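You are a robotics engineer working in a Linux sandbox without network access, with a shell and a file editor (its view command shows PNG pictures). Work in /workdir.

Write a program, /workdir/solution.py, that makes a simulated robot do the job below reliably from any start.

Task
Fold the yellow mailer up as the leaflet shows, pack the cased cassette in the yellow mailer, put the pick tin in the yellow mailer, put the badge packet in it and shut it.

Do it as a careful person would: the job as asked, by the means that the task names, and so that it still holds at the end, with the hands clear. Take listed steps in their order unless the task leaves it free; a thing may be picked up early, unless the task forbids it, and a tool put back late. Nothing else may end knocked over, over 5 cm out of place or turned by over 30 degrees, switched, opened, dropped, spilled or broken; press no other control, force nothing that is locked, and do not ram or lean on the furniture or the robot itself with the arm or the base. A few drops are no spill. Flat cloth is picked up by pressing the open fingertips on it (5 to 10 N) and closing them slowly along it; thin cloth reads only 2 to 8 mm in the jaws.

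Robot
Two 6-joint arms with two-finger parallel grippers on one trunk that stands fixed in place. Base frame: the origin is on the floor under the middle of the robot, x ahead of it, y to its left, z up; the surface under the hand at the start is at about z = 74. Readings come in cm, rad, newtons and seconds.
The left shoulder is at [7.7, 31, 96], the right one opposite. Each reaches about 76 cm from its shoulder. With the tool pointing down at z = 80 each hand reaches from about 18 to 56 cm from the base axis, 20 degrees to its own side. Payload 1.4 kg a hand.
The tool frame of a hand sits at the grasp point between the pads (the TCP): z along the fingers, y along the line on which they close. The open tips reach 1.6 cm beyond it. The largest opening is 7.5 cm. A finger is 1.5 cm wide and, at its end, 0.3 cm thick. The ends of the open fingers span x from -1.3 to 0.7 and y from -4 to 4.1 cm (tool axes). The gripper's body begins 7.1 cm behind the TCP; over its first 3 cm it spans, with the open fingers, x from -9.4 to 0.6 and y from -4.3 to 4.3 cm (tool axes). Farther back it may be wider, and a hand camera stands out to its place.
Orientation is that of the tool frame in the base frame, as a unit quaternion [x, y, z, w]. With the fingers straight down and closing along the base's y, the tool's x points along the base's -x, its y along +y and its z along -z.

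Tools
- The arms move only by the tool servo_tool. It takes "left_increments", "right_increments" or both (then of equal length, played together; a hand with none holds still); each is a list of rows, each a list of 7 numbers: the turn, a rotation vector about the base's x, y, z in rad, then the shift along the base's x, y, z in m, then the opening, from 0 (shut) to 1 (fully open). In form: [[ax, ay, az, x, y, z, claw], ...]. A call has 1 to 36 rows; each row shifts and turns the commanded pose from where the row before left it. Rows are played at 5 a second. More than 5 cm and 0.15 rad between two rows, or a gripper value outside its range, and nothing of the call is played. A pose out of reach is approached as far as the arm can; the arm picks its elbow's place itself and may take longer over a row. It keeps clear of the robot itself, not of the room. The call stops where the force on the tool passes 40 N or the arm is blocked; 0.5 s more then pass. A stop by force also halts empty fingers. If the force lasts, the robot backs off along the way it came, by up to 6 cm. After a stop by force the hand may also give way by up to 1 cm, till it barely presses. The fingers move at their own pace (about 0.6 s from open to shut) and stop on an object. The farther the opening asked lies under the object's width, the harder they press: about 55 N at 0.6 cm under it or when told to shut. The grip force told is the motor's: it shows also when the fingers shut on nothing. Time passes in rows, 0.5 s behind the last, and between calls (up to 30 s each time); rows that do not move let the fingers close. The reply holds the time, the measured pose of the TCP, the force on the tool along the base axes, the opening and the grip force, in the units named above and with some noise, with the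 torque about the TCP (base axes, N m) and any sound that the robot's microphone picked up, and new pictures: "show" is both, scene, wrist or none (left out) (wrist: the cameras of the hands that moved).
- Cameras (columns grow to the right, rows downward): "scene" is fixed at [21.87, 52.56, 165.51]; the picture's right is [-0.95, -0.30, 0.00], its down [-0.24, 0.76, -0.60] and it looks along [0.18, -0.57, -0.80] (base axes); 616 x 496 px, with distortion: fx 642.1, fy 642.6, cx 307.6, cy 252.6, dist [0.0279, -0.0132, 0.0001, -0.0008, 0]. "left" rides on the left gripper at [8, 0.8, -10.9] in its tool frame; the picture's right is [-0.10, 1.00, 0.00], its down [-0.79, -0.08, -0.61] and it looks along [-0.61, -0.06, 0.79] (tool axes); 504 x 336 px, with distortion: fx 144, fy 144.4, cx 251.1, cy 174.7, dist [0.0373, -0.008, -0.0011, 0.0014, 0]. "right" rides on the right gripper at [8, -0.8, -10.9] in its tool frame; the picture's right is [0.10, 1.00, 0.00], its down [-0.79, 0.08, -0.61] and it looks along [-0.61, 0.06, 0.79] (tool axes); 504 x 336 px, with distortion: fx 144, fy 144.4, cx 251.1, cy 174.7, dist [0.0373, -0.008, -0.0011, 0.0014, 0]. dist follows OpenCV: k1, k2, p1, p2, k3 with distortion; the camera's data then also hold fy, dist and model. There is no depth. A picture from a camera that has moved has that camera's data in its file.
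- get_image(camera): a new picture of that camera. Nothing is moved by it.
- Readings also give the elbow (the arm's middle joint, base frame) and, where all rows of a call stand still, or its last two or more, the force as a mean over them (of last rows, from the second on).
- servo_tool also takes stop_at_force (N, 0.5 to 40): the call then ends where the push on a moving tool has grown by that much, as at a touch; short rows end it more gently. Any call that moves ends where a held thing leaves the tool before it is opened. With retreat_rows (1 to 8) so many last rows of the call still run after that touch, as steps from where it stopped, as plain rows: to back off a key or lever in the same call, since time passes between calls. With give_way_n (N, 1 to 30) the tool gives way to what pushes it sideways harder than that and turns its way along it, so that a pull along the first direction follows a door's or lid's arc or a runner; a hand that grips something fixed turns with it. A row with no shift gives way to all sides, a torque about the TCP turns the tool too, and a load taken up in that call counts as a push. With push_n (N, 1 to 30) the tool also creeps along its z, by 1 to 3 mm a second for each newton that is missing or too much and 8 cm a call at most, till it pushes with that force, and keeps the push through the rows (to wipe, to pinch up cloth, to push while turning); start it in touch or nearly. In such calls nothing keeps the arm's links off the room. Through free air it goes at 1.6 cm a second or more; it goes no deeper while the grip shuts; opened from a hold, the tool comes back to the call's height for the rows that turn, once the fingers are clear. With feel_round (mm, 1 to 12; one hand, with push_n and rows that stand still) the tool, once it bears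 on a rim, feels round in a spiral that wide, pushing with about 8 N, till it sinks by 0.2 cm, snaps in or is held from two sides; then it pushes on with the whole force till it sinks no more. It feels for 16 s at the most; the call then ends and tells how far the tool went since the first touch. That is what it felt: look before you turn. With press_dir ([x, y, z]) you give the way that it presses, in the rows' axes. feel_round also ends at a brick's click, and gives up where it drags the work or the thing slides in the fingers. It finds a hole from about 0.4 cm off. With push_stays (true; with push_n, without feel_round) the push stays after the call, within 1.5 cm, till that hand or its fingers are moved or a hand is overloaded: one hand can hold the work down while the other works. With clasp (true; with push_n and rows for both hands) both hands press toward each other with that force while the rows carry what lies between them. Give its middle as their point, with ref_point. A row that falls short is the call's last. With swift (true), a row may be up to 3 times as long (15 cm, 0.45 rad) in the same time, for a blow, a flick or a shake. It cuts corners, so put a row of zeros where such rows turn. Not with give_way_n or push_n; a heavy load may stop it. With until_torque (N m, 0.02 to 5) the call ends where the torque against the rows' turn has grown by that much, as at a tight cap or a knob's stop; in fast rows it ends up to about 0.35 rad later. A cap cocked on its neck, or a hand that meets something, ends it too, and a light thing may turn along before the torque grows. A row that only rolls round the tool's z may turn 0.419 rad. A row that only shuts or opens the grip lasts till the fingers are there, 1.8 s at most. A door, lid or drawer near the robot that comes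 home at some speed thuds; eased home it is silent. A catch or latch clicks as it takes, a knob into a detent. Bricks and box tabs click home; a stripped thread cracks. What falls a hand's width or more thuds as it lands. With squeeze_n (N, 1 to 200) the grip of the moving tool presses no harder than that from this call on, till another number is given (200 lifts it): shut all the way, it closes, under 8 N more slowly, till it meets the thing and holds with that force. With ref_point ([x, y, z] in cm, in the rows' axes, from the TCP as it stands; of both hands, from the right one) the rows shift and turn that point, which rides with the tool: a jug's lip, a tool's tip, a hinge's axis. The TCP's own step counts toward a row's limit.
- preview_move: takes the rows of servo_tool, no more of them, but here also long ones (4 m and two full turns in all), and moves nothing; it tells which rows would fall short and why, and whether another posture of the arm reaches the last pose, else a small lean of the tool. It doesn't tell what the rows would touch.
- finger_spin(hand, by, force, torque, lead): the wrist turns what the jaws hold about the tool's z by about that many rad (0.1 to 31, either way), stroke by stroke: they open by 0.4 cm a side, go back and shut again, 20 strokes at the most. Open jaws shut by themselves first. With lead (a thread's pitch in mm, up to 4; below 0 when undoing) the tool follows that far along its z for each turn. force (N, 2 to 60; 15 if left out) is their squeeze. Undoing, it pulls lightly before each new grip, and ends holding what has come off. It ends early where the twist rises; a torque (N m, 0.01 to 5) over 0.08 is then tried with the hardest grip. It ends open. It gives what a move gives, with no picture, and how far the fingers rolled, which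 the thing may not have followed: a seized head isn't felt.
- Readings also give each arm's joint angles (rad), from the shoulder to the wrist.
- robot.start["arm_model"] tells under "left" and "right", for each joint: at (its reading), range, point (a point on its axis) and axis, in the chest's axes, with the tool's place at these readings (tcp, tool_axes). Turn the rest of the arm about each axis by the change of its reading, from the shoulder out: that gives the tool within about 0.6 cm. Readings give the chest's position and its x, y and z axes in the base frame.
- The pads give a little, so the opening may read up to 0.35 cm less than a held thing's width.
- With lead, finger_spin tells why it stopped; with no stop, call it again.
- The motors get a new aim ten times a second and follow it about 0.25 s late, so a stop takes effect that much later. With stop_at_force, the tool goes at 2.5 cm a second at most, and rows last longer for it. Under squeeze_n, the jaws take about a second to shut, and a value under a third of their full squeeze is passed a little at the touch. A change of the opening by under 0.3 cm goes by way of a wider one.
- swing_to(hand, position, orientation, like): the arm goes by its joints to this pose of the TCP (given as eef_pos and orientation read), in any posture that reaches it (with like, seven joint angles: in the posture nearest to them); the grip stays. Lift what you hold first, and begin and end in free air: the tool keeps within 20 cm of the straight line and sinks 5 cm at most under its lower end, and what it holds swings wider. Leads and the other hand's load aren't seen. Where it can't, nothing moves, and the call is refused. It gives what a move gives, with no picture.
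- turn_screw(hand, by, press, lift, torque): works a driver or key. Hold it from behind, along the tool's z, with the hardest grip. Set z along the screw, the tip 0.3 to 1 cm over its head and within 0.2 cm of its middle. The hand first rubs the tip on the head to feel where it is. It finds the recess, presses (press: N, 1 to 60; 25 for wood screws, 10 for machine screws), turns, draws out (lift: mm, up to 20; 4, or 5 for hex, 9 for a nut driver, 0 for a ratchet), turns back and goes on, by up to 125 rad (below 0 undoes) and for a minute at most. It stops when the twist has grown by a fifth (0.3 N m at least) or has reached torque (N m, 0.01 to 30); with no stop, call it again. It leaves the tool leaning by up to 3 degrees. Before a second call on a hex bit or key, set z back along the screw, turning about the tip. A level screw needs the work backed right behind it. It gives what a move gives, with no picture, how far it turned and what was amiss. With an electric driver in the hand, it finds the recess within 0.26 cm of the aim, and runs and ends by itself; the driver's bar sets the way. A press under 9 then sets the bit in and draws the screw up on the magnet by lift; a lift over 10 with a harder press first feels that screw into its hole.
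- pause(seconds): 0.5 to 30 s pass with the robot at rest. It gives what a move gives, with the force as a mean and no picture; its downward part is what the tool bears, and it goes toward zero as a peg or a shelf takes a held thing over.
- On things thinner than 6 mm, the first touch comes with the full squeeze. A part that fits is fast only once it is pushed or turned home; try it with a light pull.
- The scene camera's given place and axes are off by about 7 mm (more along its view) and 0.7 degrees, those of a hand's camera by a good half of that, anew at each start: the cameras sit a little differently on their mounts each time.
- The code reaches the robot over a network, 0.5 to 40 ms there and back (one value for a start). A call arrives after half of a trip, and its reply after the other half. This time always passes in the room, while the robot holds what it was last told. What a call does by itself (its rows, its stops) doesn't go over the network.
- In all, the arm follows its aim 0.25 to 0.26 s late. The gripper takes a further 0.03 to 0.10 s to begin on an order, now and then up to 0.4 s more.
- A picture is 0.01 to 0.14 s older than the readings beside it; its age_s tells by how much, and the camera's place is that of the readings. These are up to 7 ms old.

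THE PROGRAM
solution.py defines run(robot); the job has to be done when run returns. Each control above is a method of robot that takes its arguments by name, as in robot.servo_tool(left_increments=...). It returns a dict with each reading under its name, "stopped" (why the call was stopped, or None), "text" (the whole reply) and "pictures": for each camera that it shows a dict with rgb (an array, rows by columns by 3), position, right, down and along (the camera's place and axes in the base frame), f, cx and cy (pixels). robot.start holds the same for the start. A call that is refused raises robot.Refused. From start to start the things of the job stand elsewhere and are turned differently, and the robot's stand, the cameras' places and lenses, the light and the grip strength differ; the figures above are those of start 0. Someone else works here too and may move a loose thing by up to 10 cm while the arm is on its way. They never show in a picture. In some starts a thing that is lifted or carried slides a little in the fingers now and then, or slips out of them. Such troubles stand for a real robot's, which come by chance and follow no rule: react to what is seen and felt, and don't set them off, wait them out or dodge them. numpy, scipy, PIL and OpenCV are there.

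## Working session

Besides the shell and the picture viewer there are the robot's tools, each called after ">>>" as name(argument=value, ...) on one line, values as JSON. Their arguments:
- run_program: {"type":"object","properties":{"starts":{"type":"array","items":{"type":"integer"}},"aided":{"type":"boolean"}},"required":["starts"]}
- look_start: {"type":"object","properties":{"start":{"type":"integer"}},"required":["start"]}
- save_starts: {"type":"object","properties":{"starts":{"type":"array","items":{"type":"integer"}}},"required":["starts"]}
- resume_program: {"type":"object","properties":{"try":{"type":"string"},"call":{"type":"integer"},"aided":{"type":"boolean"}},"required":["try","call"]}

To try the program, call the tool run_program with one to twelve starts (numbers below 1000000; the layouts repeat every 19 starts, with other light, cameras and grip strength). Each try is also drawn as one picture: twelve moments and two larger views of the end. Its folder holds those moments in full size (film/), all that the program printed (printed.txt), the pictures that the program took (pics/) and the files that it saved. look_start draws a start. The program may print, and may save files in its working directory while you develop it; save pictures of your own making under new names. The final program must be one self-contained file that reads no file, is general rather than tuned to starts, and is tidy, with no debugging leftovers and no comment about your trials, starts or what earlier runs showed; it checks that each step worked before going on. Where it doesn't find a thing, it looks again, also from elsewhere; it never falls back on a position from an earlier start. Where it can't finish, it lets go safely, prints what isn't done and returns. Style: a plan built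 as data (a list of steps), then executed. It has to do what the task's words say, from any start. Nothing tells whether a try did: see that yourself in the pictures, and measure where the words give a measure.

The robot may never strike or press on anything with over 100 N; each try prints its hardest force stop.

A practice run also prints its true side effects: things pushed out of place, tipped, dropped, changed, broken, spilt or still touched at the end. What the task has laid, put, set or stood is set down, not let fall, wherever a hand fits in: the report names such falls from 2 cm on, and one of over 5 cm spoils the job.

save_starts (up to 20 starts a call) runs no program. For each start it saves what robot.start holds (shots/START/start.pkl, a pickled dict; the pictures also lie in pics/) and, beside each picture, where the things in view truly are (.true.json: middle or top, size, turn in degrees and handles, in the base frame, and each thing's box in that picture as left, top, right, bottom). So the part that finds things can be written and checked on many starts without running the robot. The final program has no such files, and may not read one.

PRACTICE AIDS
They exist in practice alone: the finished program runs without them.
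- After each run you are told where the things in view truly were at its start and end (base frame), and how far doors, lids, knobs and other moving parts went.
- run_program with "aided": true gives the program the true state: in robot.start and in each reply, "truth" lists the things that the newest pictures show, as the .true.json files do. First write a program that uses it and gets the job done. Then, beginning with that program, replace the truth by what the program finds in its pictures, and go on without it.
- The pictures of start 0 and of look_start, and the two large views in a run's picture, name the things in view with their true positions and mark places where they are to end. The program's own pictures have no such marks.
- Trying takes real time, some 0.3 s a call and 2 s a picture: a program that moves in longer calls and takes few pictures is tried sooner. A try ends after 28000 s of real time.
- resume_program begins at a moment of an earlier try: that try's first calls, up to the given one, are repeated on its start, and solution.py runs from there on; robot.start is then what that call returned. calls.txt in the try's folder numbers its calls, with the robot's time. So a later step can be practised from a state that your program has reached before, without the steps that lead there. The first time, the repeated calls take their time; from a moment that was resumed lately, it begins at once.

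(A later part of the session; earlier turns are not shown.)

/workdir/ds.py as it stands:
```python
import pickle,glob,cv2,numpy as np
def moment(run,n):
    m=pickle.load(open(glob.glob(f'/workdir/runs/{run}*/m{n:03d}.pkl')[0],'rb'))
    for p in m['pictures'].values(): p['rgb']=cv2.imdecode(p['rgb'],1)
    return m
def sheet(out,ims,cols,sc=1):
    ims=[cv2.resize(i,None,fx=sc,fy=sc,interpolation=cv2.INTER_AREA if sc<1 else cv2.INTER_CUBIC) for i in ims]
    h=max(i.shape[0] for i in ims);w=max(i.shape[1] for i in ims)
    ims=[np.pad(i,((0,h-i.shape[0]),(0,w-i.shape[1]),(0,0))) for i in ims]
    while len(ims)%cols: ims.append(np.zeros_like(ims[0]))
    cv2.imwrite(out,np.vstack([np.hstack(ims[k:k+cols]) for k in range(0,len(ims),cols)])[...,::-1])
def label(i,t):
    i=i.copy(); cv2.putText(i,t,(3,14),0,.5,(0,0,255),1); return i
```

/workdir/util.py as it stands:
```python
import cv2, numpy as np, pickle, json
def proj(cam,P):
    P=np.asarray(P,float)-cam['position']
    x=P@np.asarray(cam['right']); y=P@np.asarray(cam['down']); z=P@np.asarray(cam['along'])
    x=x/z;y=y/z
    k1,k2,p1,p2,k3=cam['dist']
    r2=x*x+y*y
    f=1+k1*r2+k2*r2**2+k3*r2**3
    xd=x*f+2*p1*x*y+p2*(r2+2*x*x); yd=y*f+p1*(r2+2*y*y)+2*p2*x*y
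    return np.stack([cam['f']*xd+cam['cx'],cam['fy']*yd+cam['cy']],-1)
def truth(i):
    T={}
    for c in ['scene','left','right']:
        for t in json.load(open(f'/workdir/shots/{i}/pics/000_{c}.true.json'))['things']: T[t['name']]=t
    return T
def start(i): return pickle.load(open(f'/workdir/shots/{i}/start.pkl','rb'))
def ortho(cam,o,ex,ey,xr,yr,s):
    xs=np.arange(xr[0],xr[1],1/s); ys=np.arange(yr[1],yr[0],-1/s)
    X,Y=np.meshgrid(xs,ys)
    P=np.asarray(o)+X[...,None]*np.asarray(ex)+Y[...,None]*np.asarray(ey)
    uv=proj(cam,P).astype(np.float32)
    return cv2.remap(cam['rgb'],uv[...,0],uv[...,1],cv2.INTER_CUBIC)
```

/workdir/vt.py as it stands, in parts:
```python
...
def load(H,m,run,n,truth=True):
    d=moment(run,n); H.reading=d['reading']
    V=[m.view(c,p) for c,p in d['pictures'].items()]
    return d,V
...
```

```bash
cd /workdir && cat dev/g_items.py dev/i_plan.py
```

```text
# ---------------------------------------------------------------- steps: looking round and making room

def survey(job):
    """Looks at the blank from several sides, which also calibrates the arms, then finds the rest."""
    mailer = job.mailer
    views = job.views()
    mailer.search(views, 25, 180)
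    middle = np.clip(mailer.pose[1, 3], -12, 2)
    for x, aside, height, yaw, lean, toward in [(38, 12, 15, 0, 10, 0), (42, 17, 14, 0, 55, 90), (32, 15, 15, 70, 10, 0),
                                                (45, 12, 16, 0, 50, 0), (38, 29, 22, 0, 20, 0)]:
        job.move({side: [(put((x, middle - sign * aside, TABLE + height), attitude(sign * yaw, lean, sign * toward)), JAWS)]
                  for side, sign in SIDES.items()}, WORLD, rest=2)
        views += job.views()
    mailer.search(views[::2], 12, 40)
    if not mailer.track(views, 3, {}):
        raise Trouble("the flat mailer is not to be seen")
    for item in job.items.values():
        if item.search(views[:3] + views[-6:]) < 0.45:
            find(job, item)
    job.room = Room(views, mailer, job.items.values())
    job.middle = np.clip(job.items["cased cassette"].pose[1, 3] + 34, -8, 4)


def find(job, item):
    """Looks for an item from more and more places."""
    sign = SIDES[item.side]
    for x, y in [(None, None), (36, 24), (46, 14), (30, 10), (44, 36), (30, 38)]:
        if x:
            job.go(item.side, (put((x, -sign * y, TABLE + 22), attitude(0, 25, 0)), JAWS), base=WORLD, rest=2)
        if item.search(job.views("scene", item.side)) > 0.55:
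            return
    raise Trouble(f"the {item.name} is not to be seen")


def flat_place(job):
    """Where the blank is to lie for folding: on the table's edge at most, and short of what stands behind."""
    return squared(min(max(35, job.room.near + 6), job.room.far(job.middle) - 32), job.middle)


def in_the_way(job, item, points):
    """Which points the blank or a working hand will sweep over."""
    flat = flat_place(job)
    places = [blend(job.mailer.pose, flat, share) for share in np.linspace(0, 1, 6)] + [squared(41, job.middle)]
    swept = np.any([job.mailer.outline.panel_at(carry(invert(place), points)[..., :2]) < 255 for place in places], 0)
    x, y, _ = np.moveaxis(carry(invert(flat), points), -1, 0)
    if item.size[2] > 3:
        return swept | ((abs(x) < 28) & (abs(y) < 20))
    return swept | ((abs(x) < 24) & (abs(y - 6) < 12)) | ((abs(x) < 29) & (abs(y - 2) < 5))


def make_room(job):
    for item in sorted(job.items.values(), key=lambda item: -abs(item.pose[1, 3] - job.middle)):
        if in_the_way(job, item, item.footprint(item.pose, 0.5, 0.5)).any():
            move_aside(job, item, lambda points: in_the_way(job, item, points))


def has_room(job):
    return not any(in_the_way(job, item, item.footprint(item.pose, 0, 0)).any() for item in job.items.values())


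def square_up(job):
    """Slides the blank to its place with the fingertips of both hands pressed on it."""
    job.look(2)
    if is_square(job):
        return
    place = flat_place(job)
    motions = [job.towards(place, share) for share in np.linspace(0, 1, 6)]
    paths = {}
    for side, sign in SIDES.items():
        def path_for(choice):
            x, y, lean = choice
            points = [carry(motion, (sign * x, y, -2.5)) for motion in motions]
            return [put(point, job.towards(place)[:3, :3] @ attitude(90, lean, 90)) for point in points]
        paths[side] = path_for(job.easiest(side, [(x, y, lean) for lean in (0, 15, 30) for x, y in ((13, 0), (11.5, 9.5), (16, -3), (11, 18))],
                                           lambda choice: [raised(pose, z) for pose in path_for(choice) for z in (2, 14)]))
    job.move({side: [(raised(path[0], 14), 0)] for side, path in paths.items()})
    before = job.mailer.pose
    job.look(2)
    if np.linalg.norm(gap(before, job.mailer.pose)[:3]) > 2:
        raise Trouble("the mailer has been moved")
    job.move({side: [(raised(path[0], 4), 0)] for side, path in paths.items()}, before)
    job.move({side: [(pose, 0) for pose in path] for side, path in paths.items()}, before, step=1.0, rest=3)
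    job.mailer.pose = place
    job.stand_by()
    job.look(3)


def is_square(job):
    offset = gap(job.mailer.pose, flat_place(job))
    return np.hypot(*offset[:2]) < 1.8 and abs(np.degrees(offset[5])) < 4


# ---------------------------------------------------------------- steps: picking and packing

PACKING_LEANS = (20, 26)


def grasp(item, lean, skew=0, short=0):
    """The tool's pose in an item's frame."""
    height = max(item.size[2] - 2.5, 0.3 + 0.65 * np.sin(np.radians(lean)))
    return put((-short, 0, height - item.size[2] / 2), attitude(skew, lean, skew))


def choose_grasp(job, item, pose, leans, skews=(0, 12, -12), shorts=(0,)):
    """The plainest grasp in reach, as (the item's pose turned to suit, lean, skew, short); or None."""
    others = [other for other in job.items.values() if other is not item and other.pose is not None]
    for skew, short, lean, flip in product(skews, shorts, leans, (0, 180)):
        turned = pose @ frame(rotation=turn(Z, flip))
        tool = turned @ grasp(item, lean, skew, short)
        tips = carry(tool, list(product((-2, 0.7), (-4.3, 4.3), [1])))
        if job.hands.reaches(item.side, tool, raised(tool, 9)) and not any(o.covers(tips, 0).any() for o in others):
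            return turned, lean, skew, short
    return None


def pick_up(job, item, leans, **freedom):
    """Grasps and lifts an item, looking again just before; returns the tool's pose in the item's frame."""
    side, opening = item.side, min(JAWS, item.size[1] + 3.3)
    for _ in range(4):
        choice = choose_grasp(job, item, item.pose, leans, **freedom)
        if choice is None:
            raise Trouble(f"the {item.name} is out of reach")
        pose, lean, skew, short = choice
        tool = pose @ grasp(item, lean, skew, short)
        hover = raised(tool, 9 if item.size[2] > 3 else 7)
        if np.linalg.norm(gap(job.hands.aim[side], hover)[:3]) > 4:
            job.go(side, (raised(tool, 9), opening), base=WORLD)
        job.go(side, (hover, opening), base=WORLD, rest=2)
        match, item.pose = item.fit(job.views(side), pose, Item.SLIDING)
        change = gap(pose, item.pose)
        if match < 0.6:
            find(job, item)
        elif np.linalg.norm(change[:3]) < 2 and abs(change[5]) < 0.2:
            tool = item.pose @ grasp(item, lean, skew, short)
            job.go(side, (raised(tool, 4), opening), (tool, opening), base=WORLD, step=1.5)
            job.pinch(side, item.size[1] - 0.5, item.size[1] + 0.4, squeeze_n=25)
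            job.go(side, (raised(tool, 4), 0), base=WORLD, step=1.5)
            return grasp(item, lean, 0, short)
    raise Trouble(f"the {item.name} keeps moving")


def set_down(job, item, tool, above, base):
    """Lowers the held item till the tool is at this pose, lets go and backs out the same way."""
    side = item.side
    job.go(side, (above, 0), base=base, step=3)
    job.check_hold(side, item.size[1] - 0.5, item.size[1] + 0.4)
    job.go(side, (tool, 0), base=base, step=1.5, rest=2)
    opening = min(JAWS, job.hands.width(side) + 1.0)
    job.grip(side, opening, rest=2)
    job.go(side, (above, opening), base=base, step=1.5, squeeze_n=200)


def move_aside(job, item, barred):
    """Takes an item to the nearest free place that is not barred, if possible one that it can be packed from."""
    others = [other for other in job.items.values() if other is not item]
    places = []
    for x, y, yaw in product(np.arange(22, 62, 1.5), np.arange(-50, 50, 1.5), range(-90, 90, 30)):
        place = frame((x, y, item.pose[2, 3]), turn(Z, yaw))
        fingers = item.footprint(place, 0.5, 2.2)
        if y * SIDES[item.side] < 0 and job.room.is_free(fingers).all():
            places.append((np.linalg.norm(gap(item.pose, place)[:3]), place, fingers))
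    places = [place for _, place, fingers in sorted(places, key=lambda entry: entry[0])
              if not any(other.covers(fingers, 0.5).any() for other in others)
              and not barred(item.footprint(place, 1.5, 1.5)).any()]
    if not places:
        raise Trouble(f"there is no room for the {item.name}")
    held = pick_up(job, item, (0, 15, 30, 40, 48), skews=(0, 12, -12, 24, -24), shorts=(0, 1.5))
    turned = [place @ frame(rotation=turn(Z, flip)) for place in places for flip in (0, 180)]
    turned = [place for place in turned if job.hands.reaches(item.side, place @ held, raised(place @ held, 5))]
    place = next((place for place in turned if choose_grasp(job, item, place, PACKING_LEANS, (0,))),
                 turned[0] if turned else item.pose)
    set_down(job, item, place @ held, raised(place @ held, 4), WORLD)
    item.pose = place
    job.stand_by(item.side)


def pack(job, name, x):
    """Puts an item in the box: a standing one along the back wall, a lying one on the floor."""
    item = job.items[name]
    side, standing, small = item.side, item.size[2] > 3, item.size[0] < 8
    leans = PACKING_LEANS if small else (0, 10, 20)
    job.stand_by()
    job.look()
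    find(job, item)
    if choose_grasp(job, item, item.pose, leans) is None:
        move_aside(job, item, lambda points: abs(carry(invert(job.mailer.pose), points)[..., 0]) < 19)
    held = pick_up(job, item, leans)
    floor = CARD + item.size[2] / 2
    if standing:
        place = frame((x, 3.4, floor), turn(X, 6) @ turn(Z, 180))
    else:
        place = frame((x, -1.3, floor), turn(Z, 90 if small else 180))
    above = frame((0, -2.4 * standing, 10)) @ place @ held
    job.go(side, (raised(job.aim(side), 7), 0), (frame((SIDES[side] * 14, -1, 1)) @ above, 0), step=3)
    job.check_hold(side, item.size[1] - 0.5, item.size[1] + 0.4)
    set_down(job, item, place @ held, above, None)
    item.pose = job.mailer.pose @ place
    item.packed = item.shows(job.views(side)[0]) > 0.25
    job.stand_by(side)


def is_packed(job, name, x):
    return job.items[name].packed


# ---------------------------------------------------------------- the plan

Step = namedtuple("Step", "title act check arguments tries", defaults=(None, (), 3))

PLAN = [
    Step("find the mailer and the things to pack", survey),
    Step("make room for folding", make_room, has_room),
    Step("square the blank up", square_up, is_square, tries=5),
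    Step("fold the left back ear", fold_back_ear, back_ear_stands, ("left",), 6),
    Step("fold the right back ear", fold_back_ear, back_ear_stands, ("right",), 6),
    Step("crease the back wall", crease_back_wall, back_wall_stays, (18, 38.5)),
    Step("crease the front wall", crease_front_wall, front_wall_is_creased),
    Step("bend the back wall further", crease_back_wall, back_wall_stays, (33, 40)),
    Step("raise the back wall halfway", crease_back_wall, back_wall_stays, (44, 41)),
    Step("stand the front wall up", stand_front_wall, front_wall_stands),
    Step("fold the right front ear in", fold_front_ear, front_ear_stands, ("right",)),
    Step("fold the left front ear in", fold_front_ear, front_ear_stands, ("left",)),
    Step("roll the left wall in", roll_left_wall),
    Step("roll the right wall in", roll_right_wall),
    Step("set the box in the middle", place_box, box_is_placed),
    Step("pack the cased cassette", pack, is_packed, ("cased cassette", 0)),
    Step("pack the pick tin", pack, is_packed, ("pick tin", 3.2)),
    Step("pack the badge packet", pack, is_packed, ("badge packet", -3.1)),
    Step("crease the tuck flap", crease_tuck, tuck_is_creased),
    Step("fold the lid's wings in", enter_wings, wings_are_in),
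    Step("shut the lid", shut_lid, lid_is_shut),
]


def let_go(job):
    """Opens both hands a little, backs them off the work and takes them up."""
    hands = job.hands
    for side in SIDES:
        opening = min(JAWS, max(3, hands.width(side) + 1))
        now = hands.pose(side)
        job.go(side, (now, opening), base=WORLD, rest=2)
        if now[2, 3] < TABLE + 12 and hands.reaches(side, backed(now, 4)):
            job.go(side, (backed(now, 4), opening), base=WORLD, step=1.5)
    job.stand_by()


def carry_out(job, step):
    """Tries a step till its check passes; tells whether it did."""
    for _ in range(step.tries):
        try:
            step.act(job, *step.arguments)
            if step.check is None or step.check(job, *step.arguments):
                return True
            print(f"Not yet done: {step.title}.")
        except (Trouble, job.robot.Refused) as trouble:
            print(f"Trouble ({step.title}): {trouble}.")
            try:
                let_go(job)
                if job.room:
                    job.look(3)
            except (Trouble, job.robot.Refused) as further:
                print(f"Trouble while letting go: {further}.")
    return False


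def run(robot):
    job = Job(robot)
    for index, step in enumerate(PLAN):
        if not carry_out(job, step):
            print("Not done: " + "; ".join(rest.title for rest in PLAN[index:]) + ".")
            return
    print("The mailer is folded, packed and shut.")
```

```bash
cd /workdir && cat dev/h_fold.py
```

```text
# ---------------------------------------------------------------- steps: folding up the tray

def springs_back_to(angle):
    """Where a fold comes to rest after it has been bent this far."""
    return 0.55 * (angle - 11)


def fold_back_ear(job, side):
    """One hand holds the blank; a finger of the other slips under the ear and lays it right over."""
    sign, helper, ear = SIDES[side], OTHER[side], f"{side} back ear"

    def finger(x, z, lean=62):
        return put((sign * x, 9.5, z), attitude(90, lean, 90 + sign * 90), -sign * 2.17), 3.75

    job.move({side: [finger(17, 12, 40)], helper: [(leaning(-sign * 5, 5, 12, 20), 4)]})
    job.hold_down(helper, -sign * 3.5, 9.5, lean=10, opening=4, depth=3.4)
    job.go(side, finger(16.5, 4))
    job.look()
    job.expect(ear, 90, 0, 120)
    job.go(side, finger(15.8, 2), finger(15.6, -0.4), step=1)
    job.go(side, finger(12.6, -0.3), step=0.5)
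    arc = [finger(*spot("right back ear", {"right back ear": angle}, 12.8, 0)[::2], max(52, 62 - angle / 10))
           for angle in (*range(10, 171, 16), 180, 190)]
    job.go(side, *arc, step=1.2)
    job.go(side, finger(6, 4, 52), finger(8, 8, 52), step=2)
    job.move({side: [finger(16, 13, 35)], helper: [(raised(job.aim(helper), 12), 4)]})
    job.look()


def back_ear_stands(job, side):
    return job.folds[f"{side} back ear"] > 72


def take_back_ear(job, leans):
    """Pinches the right back ear, the handle for the back wall; returns the tool's pose and its lean."""
    def at(lean):
        return put(spot("right back ear", job.folds, 12.5, 10.9, CARD / 2), attitude(90, lean, 90), depth=0.9)

    lean = job.easiest("right", leans, lambda lean: [at(lean), raised(at(lean), 7)])
    job.go("right", (raised(at(lean), 7), 3), rest=1)
    job.look()
    job.go("right", (raised(at(lean), 4), 3), (at(lean), 3), step=1.5)
    job.pinch("right", 0.1, 0.6)
    return at(lean), lean


def with_back_wall(job, tool, angle):
    """Where a tool that holds the back wall gets to as that is turned to an angle."""
    return placement("back wall", {"back wall": angle}) @ invert(placement("back wall", job.folds)) @ tool


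def crease_back_wall(job, rest, forward):
    """Bends the back wall up so that it stays at an angle, and takes the mailer forward meanwhile."""
    job.stand_by("left")
    tool, lean = take_back_ear(job, range(0, 40, 5))
    start = job.folds["back wall"]
    top = min(11 + (rest + 6) / 0.55, start + 62 - lean)
    end = springs_back_to(top)
    x = min(max(forward + max(0, job.middle) / 2, job.room.near + 10.5), job.room.far(job.middle) - 32 + 0.27 * end)
    place = squared(x, job.middle)
    job.expect("back wall", start, 0, 70)
    angles = np.linspace(start, top, 9)[1:]
    job.go("right", *[(job.towards(place, (angle - start) / (top - start)) @ with_back_wall(job, tool, angle), 0)
                      for angle in angles], step=1.5, rest=10)
    job.go("right", *[(job.towards(place) @ with_back_wall(job, tool, angle), 0)
                      for angle in np.linspace(top, end + 2, 5)[1:]], step=1.5)
    job.mailer.pose, job.folds["back wall"] = place, end
    job.grip("right", 3, rest=1)
    job.go("right", (raised(backed(job.aim("right"), 4), 3), 3), step=2)
    job.look(1.5)


def back_wall_stays(job, rest, forward):
    return job.folds["back wall"] > rest - 4


def crease_front_wall(job):
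    """The left hand holds the front wall down while the right tips the rest of the blank up."""
    def thumb(z, x=-7):
        return put((x, -7.6, z), attitude(0, 20, 0)), 0

    job.go("left", thumb(12, -10))
    tool, lean = take_back_ear(job, range(0, 40, 5))

    def tipped(angle):
        return about(np.array([0, -5.9, CARD / 2]), X, angle) @ tool, 0

    job.go("left", thumb(8), thumb(1.5))
    job.go("left", thumb(-1.8), step=0.7)
    top = job.easiest("right", range(72, 40, -4), lambda angle: [tipped(angle)[0]])
    job.expect("front wall", 22, 0, 50)
    job.go("right", *[tipped(angle) for angle in np.linspace(0, top, 9)[1:]], step=1.5, rest=10)
    job.go("right", *[tipped(angle) for angle in np.linspace(top, 24, 6)[1:]], step=2)
    job.go("left", thumb(3), thumb(12, -12))
    job.go("right", *[tipped(angle) for angle in (16, 8, 0)], step=2, rest=2)
    job.look(1.5)
    job.grip("right", 3, rest=1)
    job.go("right", (raised(job.aim("right"), 7), 3), step=2)


def front_wall_is_creased(job):
    return job.folds["front wall"] > 15


def stand_front_wall(job):
    """The left hand pinches the front wall's edge and bends it far over, so that it springs back to upright."""
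    def hand(angle, tilt, opening, along=5.5, inward=CARD / 2, slant=45, outer=False, sink=0.0):
        axes = np.c_[np.cross(Z, heading(90 - slant)), Z, heading(90 - slant)]
        rotation = placement("front wall", {"front wall": tilt})[:3, :3] @ axes
        point = spot("front wall", {"front wall": angle}, -5, -5.9 - along, inward) - sink * Z
        return put(point, rotation, -opening / 2 * outer), opening

    def under():
        start = job.folds["front wall"]
        return hand(start, max(55, start), 4, 5.8, -0.9, outer=True)[0]

    job.move({"right": [(leaning(14, 0, 14, 20), 3)], "left": [(put((-12, -10, 13), attitude(45, 20, 45)), 4)]})
    job.go("left", (backed(under(), 5), 4), step=3, rest=1)
    job.look()
    start = job.folds["front wall"]
    job.expect("front wall", start, 0, 120)
    job.go("left", (backed(under(), 4), 4), (under(), 4), step=1)
    first = max(60, start)
    job.go("left", hand(max(40, start), max(58, start), 2.5, inward=0, outer=True), hand(first, first, 0, sink=0.8),
           step=0.7, rest=2)
    job.check_hold("left", 0.1, 0.6)
    place = squared(max(35, job.room.near + 6), job.middle)
    job.go("left", *[(job.towards(place, (angle - first) / (115 - first)) @ hand(angle, angle, 0, sink=0.2 + angle / 150)[0], 0)
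                     for angle in np.linspace(first, 126, 8)[1:]], step=1.5)
    job.mailer.pose, job.folds["front wall"] = place, 122
    job.expect("front wall", 122, 90, 140)
    job.look(1.5)
    job.hold_down("right", 4.6, 3, lean=10, opening=1.5, depth=3.6)
    job.expect("front wall", 86, 30, 120)
    job.go("left", hand(140, 120, 2.4, 6.2, 0, outer=True), hand(152, 108, 3.3, 6.4, 0, 40, True),
           hand(166, 96, 3.8, 6.4, 0, 38, True), step=1)
    job.go("left", hand(180, 94, 3.8, 6.6, 0, 38, True), step=0.7)
    job.robot.pause(seconds=30)
    off = hand(80, 90, 3.8, 6.2, -0.7, 38, True)[0]
    job.go("left", *[hand(angle, 90, 3.8, 6.2, 0, 38, True) for angle in range(165, 89, -15)], (off, 3.8),
           (backed(off, 5), 3.8), step=1.5)
    for side in SIDES:
        job.expect(f"{side} front ear", -10, -30, 20)
    job.stand_by("left")
    job.look()


def front_wall_stands(job):
    return job.folds["front wall"] > 74


def fold_front_ear(job, side):
    """One hand holds the blank; the other pinches the ear from above and turns it right round."""
    sign, ear = SIDES[side], f"{side} front ear"

    def hand(angle, turned=None):
        rotation = placement(ear, {**job.folds, ear: turned or angle})[:3, :3] @ np.c_[-sign * X, sign * Z, Y]
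        return put(spot(ear, {**job.folds, ear: angle}, sign * 12.9, -10.7, CARD / 2), rotation)

    job.hold_down(OTHER[side], -sign * 16.5, 0, opening=JAWS, depth=2.0)
    job.go(side, (raised(job.aim(side), max(0, 12 - job.aim(side)[2, 3])), job.hands.opening[side]))
    first = max(28, job.folds[ear])
    job.go(side, (backed(hand(job.folds[ear], first), 7), 4), rest=1)
    job.look()
    start = job.folds[ear]
    job.expect(ear, 90, -20, 130)
    job.go(side, (backed(hand(start, first), 5), 4), (hand(start, first), 4), step=1.5)
    job.go(side, (hand(first), 0), step=0.7, rest=2)
    job.check_hold(side, 0.1, 0.6)
    job.go(side, *[(hand(angle), 0) for angle in np.linspace(first, 168, 13)[1:]], step=1, rest=15)
    job.go(side, *[(hand(angle), 0) for angle in range(150, 89, -12)], step=1.5)
    job.grip(side, 3, rest=1)
    job.go(side, (backed(hand(90), 8), 3), step=2)
    job.look()


def front_ear_stands(job, side):
    return 75 < job.folds[f"{side} front ear"] < 110


def hold_back_wall_up(job):
    job.hold_down("left", -16.5, -2, lean=25, opening=JAWS)
    job.go("right", (raised(job.aim("right"), max(0, 13 - job.aim("right")[2, 3])), 3))
    tool, _ = take_back_ear(job, range(0, 40, 5))
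    job.go("right", *[(with_back_wall(job, tool, angle), 0) for angle in np.linspace(job.folds["back wall"], 95, 7)[1:]],
           step=1.5, rest=5)
    job.expect("back wall", 92, 76, 104)
    job.go("left", (leaning(-20, -2, 8, 25), JAWS))
    job.look()


def take_side_wall(job, side, y=2.5, z=4.0, lean=45):
    """Pinches a finished side wall; returns the tool's pose."""
    x = SIDES[side] * 8.95
    job.go(side, (leaning(x, -3, 12, lean), 3.2), (leaning(x, y, z, lean), 3.2), step=2)
    job.pinch(side, 0.6, 1.4)
    return leaning(x, y, z, lean)


def wall_hand(side, x, z, lean, opening):
    """A hand at a side wall with the inner face of its outer finger at a point, leant toward the box."""
    sign = SIDES[side]
    return put((sign * x, 0.5, z), turn(Y, sign * lean) @ attitude(90, 30, 90), sign * opening / 2), opening


def curl_side_wall(job, side):
    """While the other hand holds the box, a finger gets under the long flap, stands it up and rolls it inward."""
    sign, helper = SIDES[side], OTHER[side]
    held = job.aim(helper)
    if side == "left":
        held = about(np.array([0, 5.9, CARD / 2]), X, -4) @ held

    def under(outer, bend, along):
        folds = {"right outer wall": outer, "right wall top": bend, "right inner wall": bend}
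        return wall_hand(side, *spot("right inner wall", folds, 17.32 + along, 0)[::2], 55, 0)

    def over(angle, radius, lean, opening, ahead=0.0):
        x, _, z = np.array([9.32, 0, 7.46]) + turn(Y, -angle) @ [-ahead, 0, radius]
        return wall_hand(side, x, z, lean, opening)

    rolled = about(np.array([-sign * 9.32, 0, 0]), Y, -sign * 9) @ held
    job.move({helper: [(rolled, 0)], side: [wall_hand(side, 28, 8, 50, 0)]}, step=2)
    job.go(side, wall_hand(side, 26.5, 1.5, 55, 0), wall_hand(side, 21.5, 1.5, 55, 0), step=1.5)
    job.move({helper: [(held, 0)], side: [under(25, 4, 3.2)]}, step=1)
    job.go(side, *[under(angle, angle / 8, 2.8) for angle in (40, 55, 70, 85)], step=1.5)
    job.folds.update({f"{side} wall top": 6, f"{side} inner wall": 5})
    job.expect(f"{side} outer wall", 84, 0, 100)
    job.look()
    if job.folds[f"{side} outer wall"] < 65:
        raise Trouble(f"the {side} wall did not come up")
    job.go(side, over(10, 3.4, 55, 3), over(20, 3.5, 52, 5.5), over(45, 3.8, 42, 6.2, 0.4), step=1.2)
    job.go(side, over(70, 4.1, 28, 6.4, 0.5), over(95, 4.5, 14, 6.4, 0.5), over(120, 5.0, 0, 5.8, 0.4),
           over(138, 5.8, -10, 5.6, 0.3), step=1)
    job.folds.update({f"{side} outer wall": 90, f"{side} wall top": 99, f"{side} inner wall": 36})


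def seat_side_wall(job, side):
    """Squeezes the inner wall against the outer, then presses the wall down till its tabs are home."""
    def squeezing(opening):
        x, _, z = np.array([9.5, 0, 7.6]) + turn(Y, -15) @ [-opening, 0, -4.9]
        return wall_hand(side, x, z, -15, opening)

    job.go(side, squeezing(4.6), squeezing(1.6), step=0.5)
    job.grip(side, 0, rest=3)
    job.go(side, wall_hand(side, 8.9, 3, 0, 0), step=0.5)
    job.check_hold(side, 0.6, 1.4)
    job.grip(side, 0, squeeze_n=5, rest=3)
    for depth in (1.5, 2.5, 3.5):
        job.go(side, wall_hand(side, 8.9, -depth, 0, 0), step=0.5)
        if job.hands.force(side)[2] > 20:
            break
    job.go(side, (wall_hand(side, 8.9, 2, 0, 0)[0], 1.2), (wall_hand(side, 8.9, 3, 0, 0)[0], 2.5), step=1, squeeze_n=200)
    for part in ("outer wall", "wall top", "inner wall", "front ear", "back ear"):
        job.folds[f"{side} {part}"] = 90
        job.mailer.locked.add(f"{side} {part}")


def roll_left_wall(job):
    hold_back_wall_up(job)
    curl_side_wall(job, "left")
    seat_side_wall(job, "left")
    job.look(1.5)


def roll_right_wall(job):
    job.go("left", (leaning(-8.95, 2.5, 4.2, 52), 3), step=1.5)
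    job.pinch("left", 0.6, 1.4)
    job.grip("right", 3, rest=1)
    job.go("right", (raised(job.aim("right"), 5), 3), (leaning(22, 0, 14, 25), 0))
    job.look()
    curl_side_wall(job, "right")
    job.grip("left", 3, rest=1)
    job.stand_by("left")
    job.look()
    seat_side_wall(job, "right")
    job.go("right", (leaning(8.95, -2, 11, 30), 3), step=2)
    job.stand_by()
    job.look(2)


def move_box(job, x, y):
    tool = take_side_wall(job, "left", z=3.5)
    job.go("left", (job.towards(squared(x, y)) @ tool, 0), step=1.5, rest=2)
    job.mailer.pose = squared(x, y)


def leave_side_wall(job, side):
    job.grip(side, 3.2, rest=1)
    job.go(side, (leaning(SIDES[side] * 8.95, -3, 12, 45), 3.2), step=2)
    job.stand_by(side)


def place_box(job):
    move_box(job, 40, -3)
    leave_side_wall(job, "left")
    job.look(1.5)


def box_is_placed(job):
    offset = gap(job.mailer.pose, squared(40, -3))
    return np.hypot(*offset[:2]) < 2.5 and abs(np.degrees(offset[5])) < 6


# ---------------------------------------------------------------- steps: shutting the lid

def crease_tuck(job):
    """The left hand holds the box while the right pinches the tuck flap and bends it forward."""
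    def hand(lid, tuck, opening, tilt=None):
        folds = {**job.folds, "lid": lid, "tuck": tuck}
        axes = np.c_[np.cross(Z, -heading(55)), Z, -heading(55)]
        rotation = placement("tuck", {**folds, "tuck": tilt or tuck})[:3, :3] @ axes
        return put(spot("tuck", folds, 4, 28.95, CARD / 2), rotation), opening

    move_box(job, 41.5, -1)
    job.look()
    lid, tuck = job.folds["lid"], job.folds["tuck"]
    job.expect("tuck", 46, 0, 70)
    job.go("right", (backed(hand(lid, tuck, 5, tuck + 15)[0], 5.5), 5))
    job.go("right", hand(lid, tuck, 5, tuck + 12), step=1.5)
    job.go("right", hand(3, tuck + 6, 0), rest=2)
    job.check_hold("right", 0.1, 0.6)
    job.go("right", *[hand(3 - angle / 8.4, angle, 0) for angle in np.linspace(tuck + 6, 92, 7)[1:]], step=1.5)
    job.go("right", *[hand((48 - angle) / 6, angle, 0) for angle in (80, 65, 48)], step=1.5)
    job.go("right", hand(0, 48, 4), (backed(hand(0, 48, 4)[0], 5), 4), step=2)
    job.go("right", (leaning(20, -3, 22, 30), 4))
    leave_side_wall(job, "left")
    job.look()


def tuck_is_creased(job):
    return job.folds["tuck"] > 35


def enter_wings(job):
    """Both hands pinch the lid's wings, fold them in and lower the lid till they are well inside the walls."""
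    def hand(side, wing, lid, tilt=None, hinge=None):
        sign, name = SIDES[side], f"{side} lid wing"
        fingers = -heading(90 - sign * 48)
        axes = np.c_[np.cross(sign * Z, fingers), sign * Z, fingers]
        rotation = placement(name, {**job.folds, "lid": hinge or lid, name: tilt or wing})[:3, :3] @ axes
        return put(spot(name, {**job.folds, "lid": lid, name: wing}, sign * 12.68, 20.2, CARD / 2), rotation)

    def both(opening, *states, back=0, **options):
        job.move({side: [(backed(hand(side, *state), back), opening) for state in states] for side in SIDES}, **options)

    lid = job.folds["lid"]
    both(5, (0, lid, 18), back=5, rest=1)
    job.look()
    both(5, (0, lid, 14), step=1.5)
    both(0, (8, lid), rest=2)
    for side in SIDES:
        job.check_hold(side, 0.1, 0.6)
        job.expect(f"{side} lid wing", 88, 40, 100)
    both(0, *[(wing, lid) for wing in (15, 30, 45, 60, 75, 86, 92)], step=1.5)
    job.look()
    hinge = min(job.easiest(side, range(30, 0, -4), lambda angle: [backed(hand(side, 92, 50, None, angle), back) for back in (0, 3.5)])
                for side in SIDES)
    both(0, *[(92, angle) for angle in np.linspace(lid, hinge, 5)[1:]], step=0.7)
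    both(0, (92, hinge), squeeze_n=8, rest=3)
    both(0, *[(92, angle, None, hinge) for angle in np.linspace(hinge, 50, 5)[1:]], step=0.5)
    job.robot.pause(seconds=15)
    job.expect("lid", 42, 10, 70)
    both(2.5, (90, 50, None, hinge), rest=1)
    both(2.5, (90, 50, None, hinge), back=3.5, step=1.5, squeeze_n=200)
    job.move({side: [(frame((sign * 10, 0, 1)) @ job.aim(side), 2.5)] for side, sign in SIDES.items()})
    job.stand_by()
    job.expect("tuck", 45, 20, 80)
    job.look()


def wings_are_in(job):
    return job.folds["lid"] > 33


def shut_lid(job):
    """The left hand backs the box. The right one forks the tuck flap, steers it behind the front wall and presses."""
    def prop(x, y, z):
        return put((x, y, z), attitude(0, 54, 0)), 5.5

    bias = np.zeros(3)

    def fork(y, z, lean, opening=JAWS, finger=1, step=0.6):
        rotation = turn(X, lean) @ turn(Y, 20) @ attitude(180)
        tip = np.array([0.7, finger * opening / 2, 1.6])
        job.go("right", (frame((0, y, z) + bias - rotation @ tip, rotation), opening), step=step)
        reached = carry(invert(job.mailer.pose) @ job.hands.pose("right"), tip)
        bias[1:] = np.clip(bias + 0.7 * ((0, y, z) - reached), -2.5, 2.5)[1:]

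    job.go("left", prop(-15, 9, 11), prop(-13, 11.2, 6), prop(3, 11.2, 5))
    job.go("left", prop(3, 9.2, 5), step=0.7)
    fork(-6, 21, 15, step=4)
    job.look(1.5)
    fork(-6, 15.8, 15, step=1)
    for y, z in ((-6.1, 14), (-5.5, 12.3), (-4.3, 11.2), (-4.1, 10.8)):
        fork(y, z, 18)
    for y, z, lean, opening in ((-4.1, 10.4, 22, 5.6), (-4.2, 9.4, 27, 5.3), (-4.4, 8.4, 32, 5.2)):
        fork(y, z, lean, opening)
    bias[1] = 0
    for y, z, lean, opening in ((-0.3, 10.5, 20, 6), (-0.4, 10, 5, JAWS), (-0.6, 8.5, 0, JAWS), (-0.6, 6.8, 0, JAWS)):
        fork(y, z, lean, opening, finger=-1)
    job.expect("lid", 95, 10, 100)
    job.expect("tuck", 84, 30, 100)
    job.go("right", (raised(job.aim("right"), 10), JAWS), step=1)
    job.go("left", prop(3, 11.2, 5), prop(-14, 11.2, 7))
    job.stand_by()
    job.look(1.5)


def lid_is_shut(job):
    return job.folds["lid"] + job.folds["back wall"] > 172
```

```bash
cd /workdir && cat dry.py && cat vt.py | head -80 && cat dev/x_common.py | head -60
```

```text
# dry run of the plan against a robot that just follows its commands
import pickle,sys,glob
for f in sorted(glob.glob('/workdir/dev/[a-i]_*.py')): exec(open(f).read())
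from util import truth
np.set_printoptions(precision=1,suppress=True,linewidth=200)
class Robot:
    class Refused(Exception): pass
    def __init__(s,i):
        s.start=pickle.load(open(f'/workdir/shots/{i}/start.pkl','rb')); s.tr=truth(i); s.rows=0
        s.T={h:frame(s.start[h+'_eef_pos'],Rotation.from_quat(s.start[h+'_orientation']).as_matrix()) for h in SIDES}; s.w={h:7.5 for h in SIDES}; s.notes={}
    def reply(s):
        r={'stopped':None,'text':''}
        for h,T in s.T.items():
            r[h+'_eef_pos']=T[:3,3]; r[h+'_orientation']=Rotation.from_matrix(T[:3,:3]).as_quat(); r[h+'_force']=[0,0,25]; r[h+'_gripper_width']=s.w[h]
        return r
    def note(s,k,v):
        k=(s.step,k); s.notes[k]=min(v,s.notes.get(k,v))
    def servo_tool(s,**k):
        for n in range(max(len(k.get(h+'_increments',[])) for h in SIDES)):
            s.rows+=1
            for h in SIDES:
                if h+'_increments' not in k: continue
                row=k[h+'_increments'][n]; assert np.linalg.norm(row[:3])<0.15 and np.linalg.norm(row[3:6])<0.05,row
                T=s.T[h].copy(); T[:3,:3]=spin(row[:3])@T[:3,:3]; T[:3,3]+=100*np.array(row[3:6]); s.T[h]=T; s.w[h]=row[6]*7.5
                q=carry(T,Hands.CORNERS); d=np.maximum(q[:,0]-16,np.maximum(q[:,2]-86.3,abs(q[:,1])-42)).min()
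                if d<0.7: s.note('plate '+h[0],d)
                if q[:,2].min()<74.5: s.note('table '+h[0],q[:,2].min()-74)
                room=s.H.arm[h].solve(T)[1]
                if room<0.04: s.note('room '+h[0],room*100)
            a,b=(carry(s.T[h],BODY[:,:3]) for h in SIDES); d=(np.linalg.norm(a[:,None]-b,axis=2)-BODY[:,3:]-BODY[:,3]).min()
            if d<1: s.note('hands',d)
        return s.reply()
    def pause(s,**k): return s.reply()
BODY=beads(((-4.4,0,-11,3.2),(-4.4,0,-24,4.0)),((0,0,-11,0.8),(8,0,-11,1.6)),*[((x,-3,-8.5,1.7),(x,3,-8.5,1.7)) for x in(-0.8,-4.4,-8)])
def survey_(job):
    r=job.robot; tr=r.tr; m=job.mailer; V=[m.view(c,p) for c,p in r.start['pictures'].items()]
    t=tr['yellow mailer']; m.pose=frame([*t['centre'][:2],TABLE],turn(Z,t['yaw']))
    for n,it in job.items.items(): it.pose=frame(tr[n]['centre'],turn(Z,tr[n]['yaw']))
    V=[m.view(c,p) for c,p in r.start['pictures'].items()]; job.room=Room(V,m,job.items.values()); job.views=lambda *a:V
    job.middle=np.clip(job.items["cased cassette"].pose[1, 3] + 34, -8, 4); job.stand_by()
def look(job,doubt=1):
    job.unsure={}
Job.look=look; Job.check_hold=lambda *a:0; Item.search=lambda *a:1; Item.fit=lambda s,v,p,f:(1,p); Item.shows=lambda *a:1; find=lambda *a:0
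import traceback
old=set_down
def set_down(job,item,tool,above,base):
    if base is not None: job.robot.log+=f' [{item.name.split()[1]} {item.pose[:2,3].round()}->{tool[:2,3].round()} lean {np.degrees(np.arccos(-tool[2,2])):.0f}]'
    old(job,item,tool,above,base)
for i in map(int,sys.argv[1:]) if sys.argv[1:] else range(19):
    r=Robot(i); job=Job(r); r.H=job.hands; r.log=''
    for n,st in enumerate(PLAN):
        r.step=n
        try: (survey_ if n==0 else st.act)(job,*st.arguments)
        except Trouble as e:
            r.log+=f' FAIL {n} {e} {[(a.name,a.lineno) for a in traceback.extract_tb(e.__traceback__)[1:3]]}'; break
    print(i,'y',job.middle.round(),'x',job.room and job.room.near,r.rows,r.log,' '.join(f'{k[0]}:{k[1]} {v:.1f}' for k,v in r.notes.items()))
# offline harness for the tracker
import pickle,time,json
from ds import *
for f in ('a_kin','b_move','c_model','d_sight','e_items'): exec(open(f'/workdir/dev/{f}.py').read())
exec(open('/workdir/dev/x_cal.py').read())
np.set_printoptions(precision=2,suppress=True,linewidth=200)
def rig(i):
    class R: start=pickle.load(open(f'/workdir/shots/{i}/start.pkl','rb'))
    H=Hands(R); return H,Mailer(H)
def draw(m,v,mask=True):
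    im=np.clip(v.rgb,0,255).astype(np.uint8).copy()
    if mask: im[v.layers[...,2]<400]=(im[v.layers[...,2]<400]*0.7+np.array([60,0,60])).astype(np.uint8)
    o,p,a,free=m.outline.edges(m.panel_poses(),v.eye); sh=edge_profiles(v,p,a,free,0.3)[3]
    for q,f in zip(v.pixels(p)[sh],free[sh]): cv2.circle(im,(int(q[0]*8),int(q[1]*8)),8,(0,0,255) if f else (255,0,0),-1,cv2.LINE_AA,3)
    return im
def true_pose(tr):
    t=tr['yellow mailer']; return frame([*t['centre'][:2],TABLE],turn(Z,t['yaw']))
def load(H,m,run,n,truth=True):
    d=moment(run,n); H.reading=d['reading']
    V=[m.view(c,p) for c,p in d['pictures'].items()]
    return d,V
def calibrate(H,m,i):
    for s in SIDES: m.errors[m.columns(s)]=CAL[i,s]; H.arm[s].error=np.array(CAL[i,s])
def tfolds(d):
    f=dict.fromkeys(PANELS,0.0); f.update({k.replace(' flap',''):v for k,v in d['A'].items() if k.replace(' flap','') in PANELS}); return f

import pickle, time
RECORD=True
np.set_printoptions(precision=2,suppress=True,linewidth=200)
def thing(r,name):
    for t in r.get('truth',[]):
        if t['name']==name: return t
def angles(r):
    return {t['name'][14:]:t['now'] for t in r.get('truth',[]) if 'now' in t and t['name'].startswith('yellow')}
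def mailer_true(r):
    m=thing(r,'yellow mailer')
    return m and frame([m['centre'][0],m['centre'][1],TABLE],turn(Z,m['yaw']))
HAND=np.array([[x,y,z] for x in(-9.4,0.6) for y in(-4.3,4.3) for z in(-7.1,-10)]+[[x,y,z] for x in(6.7,9.3) for y in(-2,2) for z in(-9.6,-12.2)]+[[x,y,-20] for x in(-7.4,-1.4) for y in(-3,3)])
class Lab:
    def __init__(s,robot,start):
        if STATE: robot.start['arm_model']=STATE['arm']
        s.H=Hands(robot); s.M=mailer_true(robot.start); s.robot=robot; s.A={}; s.shown={}; s.calls=0
        for h in SIDES:
            s.H.arm[h].error=np.array(CAL[start,h]); s.H.aim[h]=s.H.pose(h)
            s.H.opening[h]=min(7.5,max(0.0,s.H.width(h)))
        old=robot.servo_tool
        if STATE:
            s.calls=STATE['call']; s.A=STATE['A']; s.shown=dict(s.A)
            for h in SIDES:
                s.H.command[h]=np.array(STATE['command'][h]); s.H.opening[h]=STATE['opening'][h]; s.H.aim[h]=s.H.arm[h].actual(s.H.command[h])
        s.log={}; s.start=start
        if STATE: s.M=np.array(STATE['M']); s.log[STATE['step']]=STATE
        def counted(**k):
            s.calls+=1; r=old(**k); s.A.update(angles(r))
            return r
        class R: servo_tool=staticmethod(counted)
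        s.H.robot=R; wait=robot.pause
        def pause(**k): s.calls+=1; return wait(**k)
        class W: pass
        s.robot=W(); s.robot.pause=pause; s.robot.start=robot.start; s.real=robot; s.n=0; s.step=''
        s.tip={h:np.array([0.05,0,1.6]) for h in SIDES}
    def mark(s,step):
        s.log[step]=dict(step=step,start=s.start,call=s.calls,A=dict(s.A),M=s.M.tolist(),arm=s.robot.start['arm_model'],command={h:s.H.command[h].tolist() for h in SIDES},opening={h:float(s.H.opening[h]) for h in SIDES})
        pickle.dump(s.log,open('log.pkl','wb'))
    def P(s,p,yaw=0,lean=0,toward=0,w=0,tip=(0.05,0,1.6)):
        R=s.M[:3,:3]@attitude(yaw+90,lean,toward+90); return frame(carry(s.M,p)-R@tip,R),w,np.array(tip)
    def side(s,sg,x,y,z,lean=60,w=3.75,yaw=0):
        return s.P((sg*x,y,z),yaw,lean,sg*90+yaw,w,(0.05,-sg*(w/2+0.3),1.6))
    def go(s,l=None,r=None,**k):
        p={}
        for h,a in (('left',l),('right',r)):
            if a is not None:
                a=a if isinstance(a,list) else [a]
                p[h]=[b[:2] for b in a]
                if len(a[-1])>2: s.tip[h]=a[-1][2]
                for b in a:
                    q=carry(b[0],HAND); d=np.maximum(q[:,0]-16,np.maximum(q[:,2]-86.3,abs(q[:,1])-42)).min()
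                    if d<0.5: print('PLATE',h,round(d,1))
                    if q[:,2].min()<74.3: print('TABLE',h,round(q[:,2].min(),1))
        out=s.H.move(p,**k)
        for h in p:
            e=np.linalg.norm(gap(s.H.command[h],s.H.read_pose(h))[:3])
            if e>3.8: print('LAG',h,round(e,1))
        return out
    def grip(s,h,w,**k):
```

```bash
cd /workdir && cat ds.py util.py && ls runs/065_start6 | head -30 && python3 -c "
import json
d=json.load(open('shots/0/pics/000_scene.true.json')) if False else None
" ; ls shots/0 shots/0/pics; cat shots/0/pics/*scene*.true.json | head -c 3500
```

```text
import pickle,glob,cv2,numpy as np
def moment(run,n):
    m=pickle.load(open(glob.glob(f'/workdir/runs/{run}*/m{n:03d}.pkl')[0],'rb'))
    for p in m['pictures'].values(): p['rgb']=cv2.imdecode(p['rgb'],1)
    return m
def sheet(out,ims,cols,sc=1):
    ims=[cv2.resize(i,None,fx=sc,fy=sc,interpolation=cv2.INTER_AREA if sc<1 else cv2.INTER_CUBIC) for i in ims]
    h=max(i.shape[0] for i in ims);w=max(i.shape[1] for i in ims)
    ims=[np.pad(i,((0,h-i.shape[0]),(0,w-i.shape[1]),(0,0))) for i in ims]
    while len(ims)%cols: ims.append(np.zeros_like(ims[0]))
    cv2.imwrite(out,np.vstack([np.hstack(ims[k:k+cols]) for k in range(0,len(ims),cols)])[...,::-1])
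def label(i,t):
    i=i.copy(); cv2.putText(i,t,(3,14),0,.5,(0,0,255),1); return i
import cv2, numpy as np, pickle, json
def proj(cam,P):
    P=np.asarray(P,float)-cam['position']
    x=P@np.asarray(cam['right']); y=P@np.asarray(cam['down']); z=P@np.asarray(cam['along'])
    x=x/z;y=y/z
    k1,k2,p1,p2,k3=cam['dist']
    r2=x*x+y*y
    f=1+k1*r2+k2*r2**2+k3*r2**3
    xd=x*f+2*p1*x*y+p2*(r2+2*x*x); yd=y*f+p1*(r2+2*y*y)+2*p2*x*y
    return np.stack([cam['f']*xd+cam['cx'],cam['fy']*yd+cam['cy']],-1)
def truth(i):
    T={}
    for c in ['scene','left','right']:
        for t in json.load(open(f'/workdir/shots/{i}/pics/000_{c}.true.json'))['things']: T[t['name']]=t
    return T
def start(i): return pickle.load(open(f'/workdir/shots/{i}/start.pkl','rb'))
def ortho(cam,o,ex,ey,xr,yr,s):
    xs=np.arange(xr[0],xr[1],1/s); ys=np.arange(yr[1],yr[0],-1/s)
    X,Y=np.meshgrid(xs,ys)
    P=np.asarray(o)+X[...,None]*np.asarray(ex)+Y[...,None]*np.asarray(ey)
    uv=proj(cam,P).astype(np.float32)
    return cv2.remap(cam['rgb'],uv[...,0],uv[...,1],cv2.INTER_CUBIC)
calls.txt
film
film.png
log.pkl
m000.pkl
m001.pkl
m002.pkl
m003.pkl
m004.pkl
m005.pkl
m006.pkl
m007.pkl
m008.pkl
m009.pkl
m010.pkl
m011.pkl
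m012.pkl
m013.pkl
m014.pkl
m015.pkl
m016.pkl
m017.pkl
m018.pkl
m019.pkl
m020.pkl
m021.pkl
m022.pkl
m023.pkl
m024.pkl
m025.pkl
shots/0:
pics
start.pkl

shots/0/pics:
000_left.json
000_left.png
000_left.true.json
000_right.json
000_right.png
000_right.true.json
000_scene.json
000_scene.png
000_scene.true.json
{"time_s": 0.0, "things": [{"name": "yellow mailer", "centre": [33.8, -5.7, 74.1], "size": [18.6, 11.8, 0.3], "yaw": -123.0, "tilt": 0, "foot_top_z": [74.0, 74.3], "box": [276, 251, 406, 357]}, {"name": "cased cassette", "centre": [44.9, -38.7, 77.4], "size": [10.9, 6.9, 1.7], "yaw": -26.0, "tilt": 90, "foot_top_z": [74.0, 80.9], "box": [310, 115, 356, 171]}, {"name": "yellow mailer inside", "top": [34.1, -5.9, 74.3], "size": [14.2, 9.1], "yaw": -123.0}, {"name": "pick tin", "centre": [66.3, 20.4, 74.8], "size": [7.1, 4.7, 1.6], "yaw": -179.0, "tilt": 0, "foot_top_z": [74.0, 75.6], "box": [63, 362, 118, 403]}, {"name": "badge packet", "centre": [56.6, 25.4, 74.8], "size": [7.0, 5.0, 1.6], "yaw": 176.0, "tilt": 0, "foot_top_z": [74.0, 75.6], "box": [102, 406, 163, 457]}, {"name": "yellow mailer right outer wall", "centre": [26.8, -16.7, 74.1], "moves": "turns", "axis": [-0.84, 0.54, 0.0], "pivot": [28.7, -13.6, 74.1], "now": -0.0, "shut_open": [90.0, 0.0], "box": [359, 230, 437, 293]}, {"name": "yellow mailer right wall top", "centre": [24.6, -20.0, 74.1], "moves": "turns", "axis": [-0.84, 0.54, 0.0], "pivot": [24.8, -19.7, 74.1], "now": 0.0, "shut_open": [90.0, 0.0], "box": [390, 230, 437, 270]}, {"name": "yellow mailer right back ear", "centre": [35.4, -20.6, 74.1], "handles": [[34.0, -22.1, 74.1]], "moves": "turns", "axis": [-0.84, 0.54, 0.0], "pivot": [37.0, -18.5, 74.1], "now": 0.0, "shut_open": [90.0, 0.0], "box": [331, 218, 377, 251]}, {"name": "yellow mailer right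 front ear", "centre": [19.6, -10.5, 74.1], "handles": [[18.8, -12.4, 74.1]], "moves": "turns", "axis": [-0.84, 0.54, 0.0], "pivot": [20.8, -8.1, 74.1], "now": -0.0, "shut_open": [90.0, 0.0], "box": [406, 279, 451, 322]}, {"name": "yellow mailer right inner wall", "centre": [22.5, -23.3, 74.1], "handles": [[21.0, -25.7, 74.1]], "moves": "turns", "axis": [-0.84, 0.54, 0.0], "pivot": [24.4, -20.3, 74.1], "now": 0.0, "shut_open": [90.0, 0.0], "box": [392, 211, 463, 268]}, {"name": "yellow plug", "centre": [27.4, 41.8, 74.6], "size": [1.2, 1.2, 4.8], "yaw": 0.0, "tilt": 90, "foot_top_z": [73.9, 75.3]}, {"name": "red plug", "centre": [24.4, 42.1, 74.6], "size": [1.2, 1.2, 4.8], "yaw": 0.0, "tilt": 90, "foot_top_z": [73.9, 75.3]}, {"name": "yellow mailer back wall", "centre": [41.8, -10.9, 74.1], "moves": "turns", "axis": [-0.54, -0.84, 0.0], "pivot": [38.7, -8.9, 74.1], "now": -0.0, "shut_open": [90.0, 0.0], "box": [251, 227, 357, 307]}, {"name": "blue plug", "centre": [30.4, 37.7, 74.6], "size": [1.2, 1.2, 4.8], "yaw": 0.0, "tilt": 90, "foot_top_z": [73.9, 75.3]}, {"name": "yellow mailer front wall", "centre": [25.8, -0.6, 74.1], "moves": "turns", "axis": [0.54, 0.84, 0.0], "pivot": [28.8, -2.5, 74.1], "now": -0.0, "shut_open": [90.0, 0.0], "box": [324, 294, 436, 388]}, {"name": "purple plug", "centre": [33.4, 36.1, 74.6], "size": [1.2, 1.2, 4.8], "yaw": 0.0, "tilt": 90, "foot_top_z": [73.9, 75.3]}]}
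```

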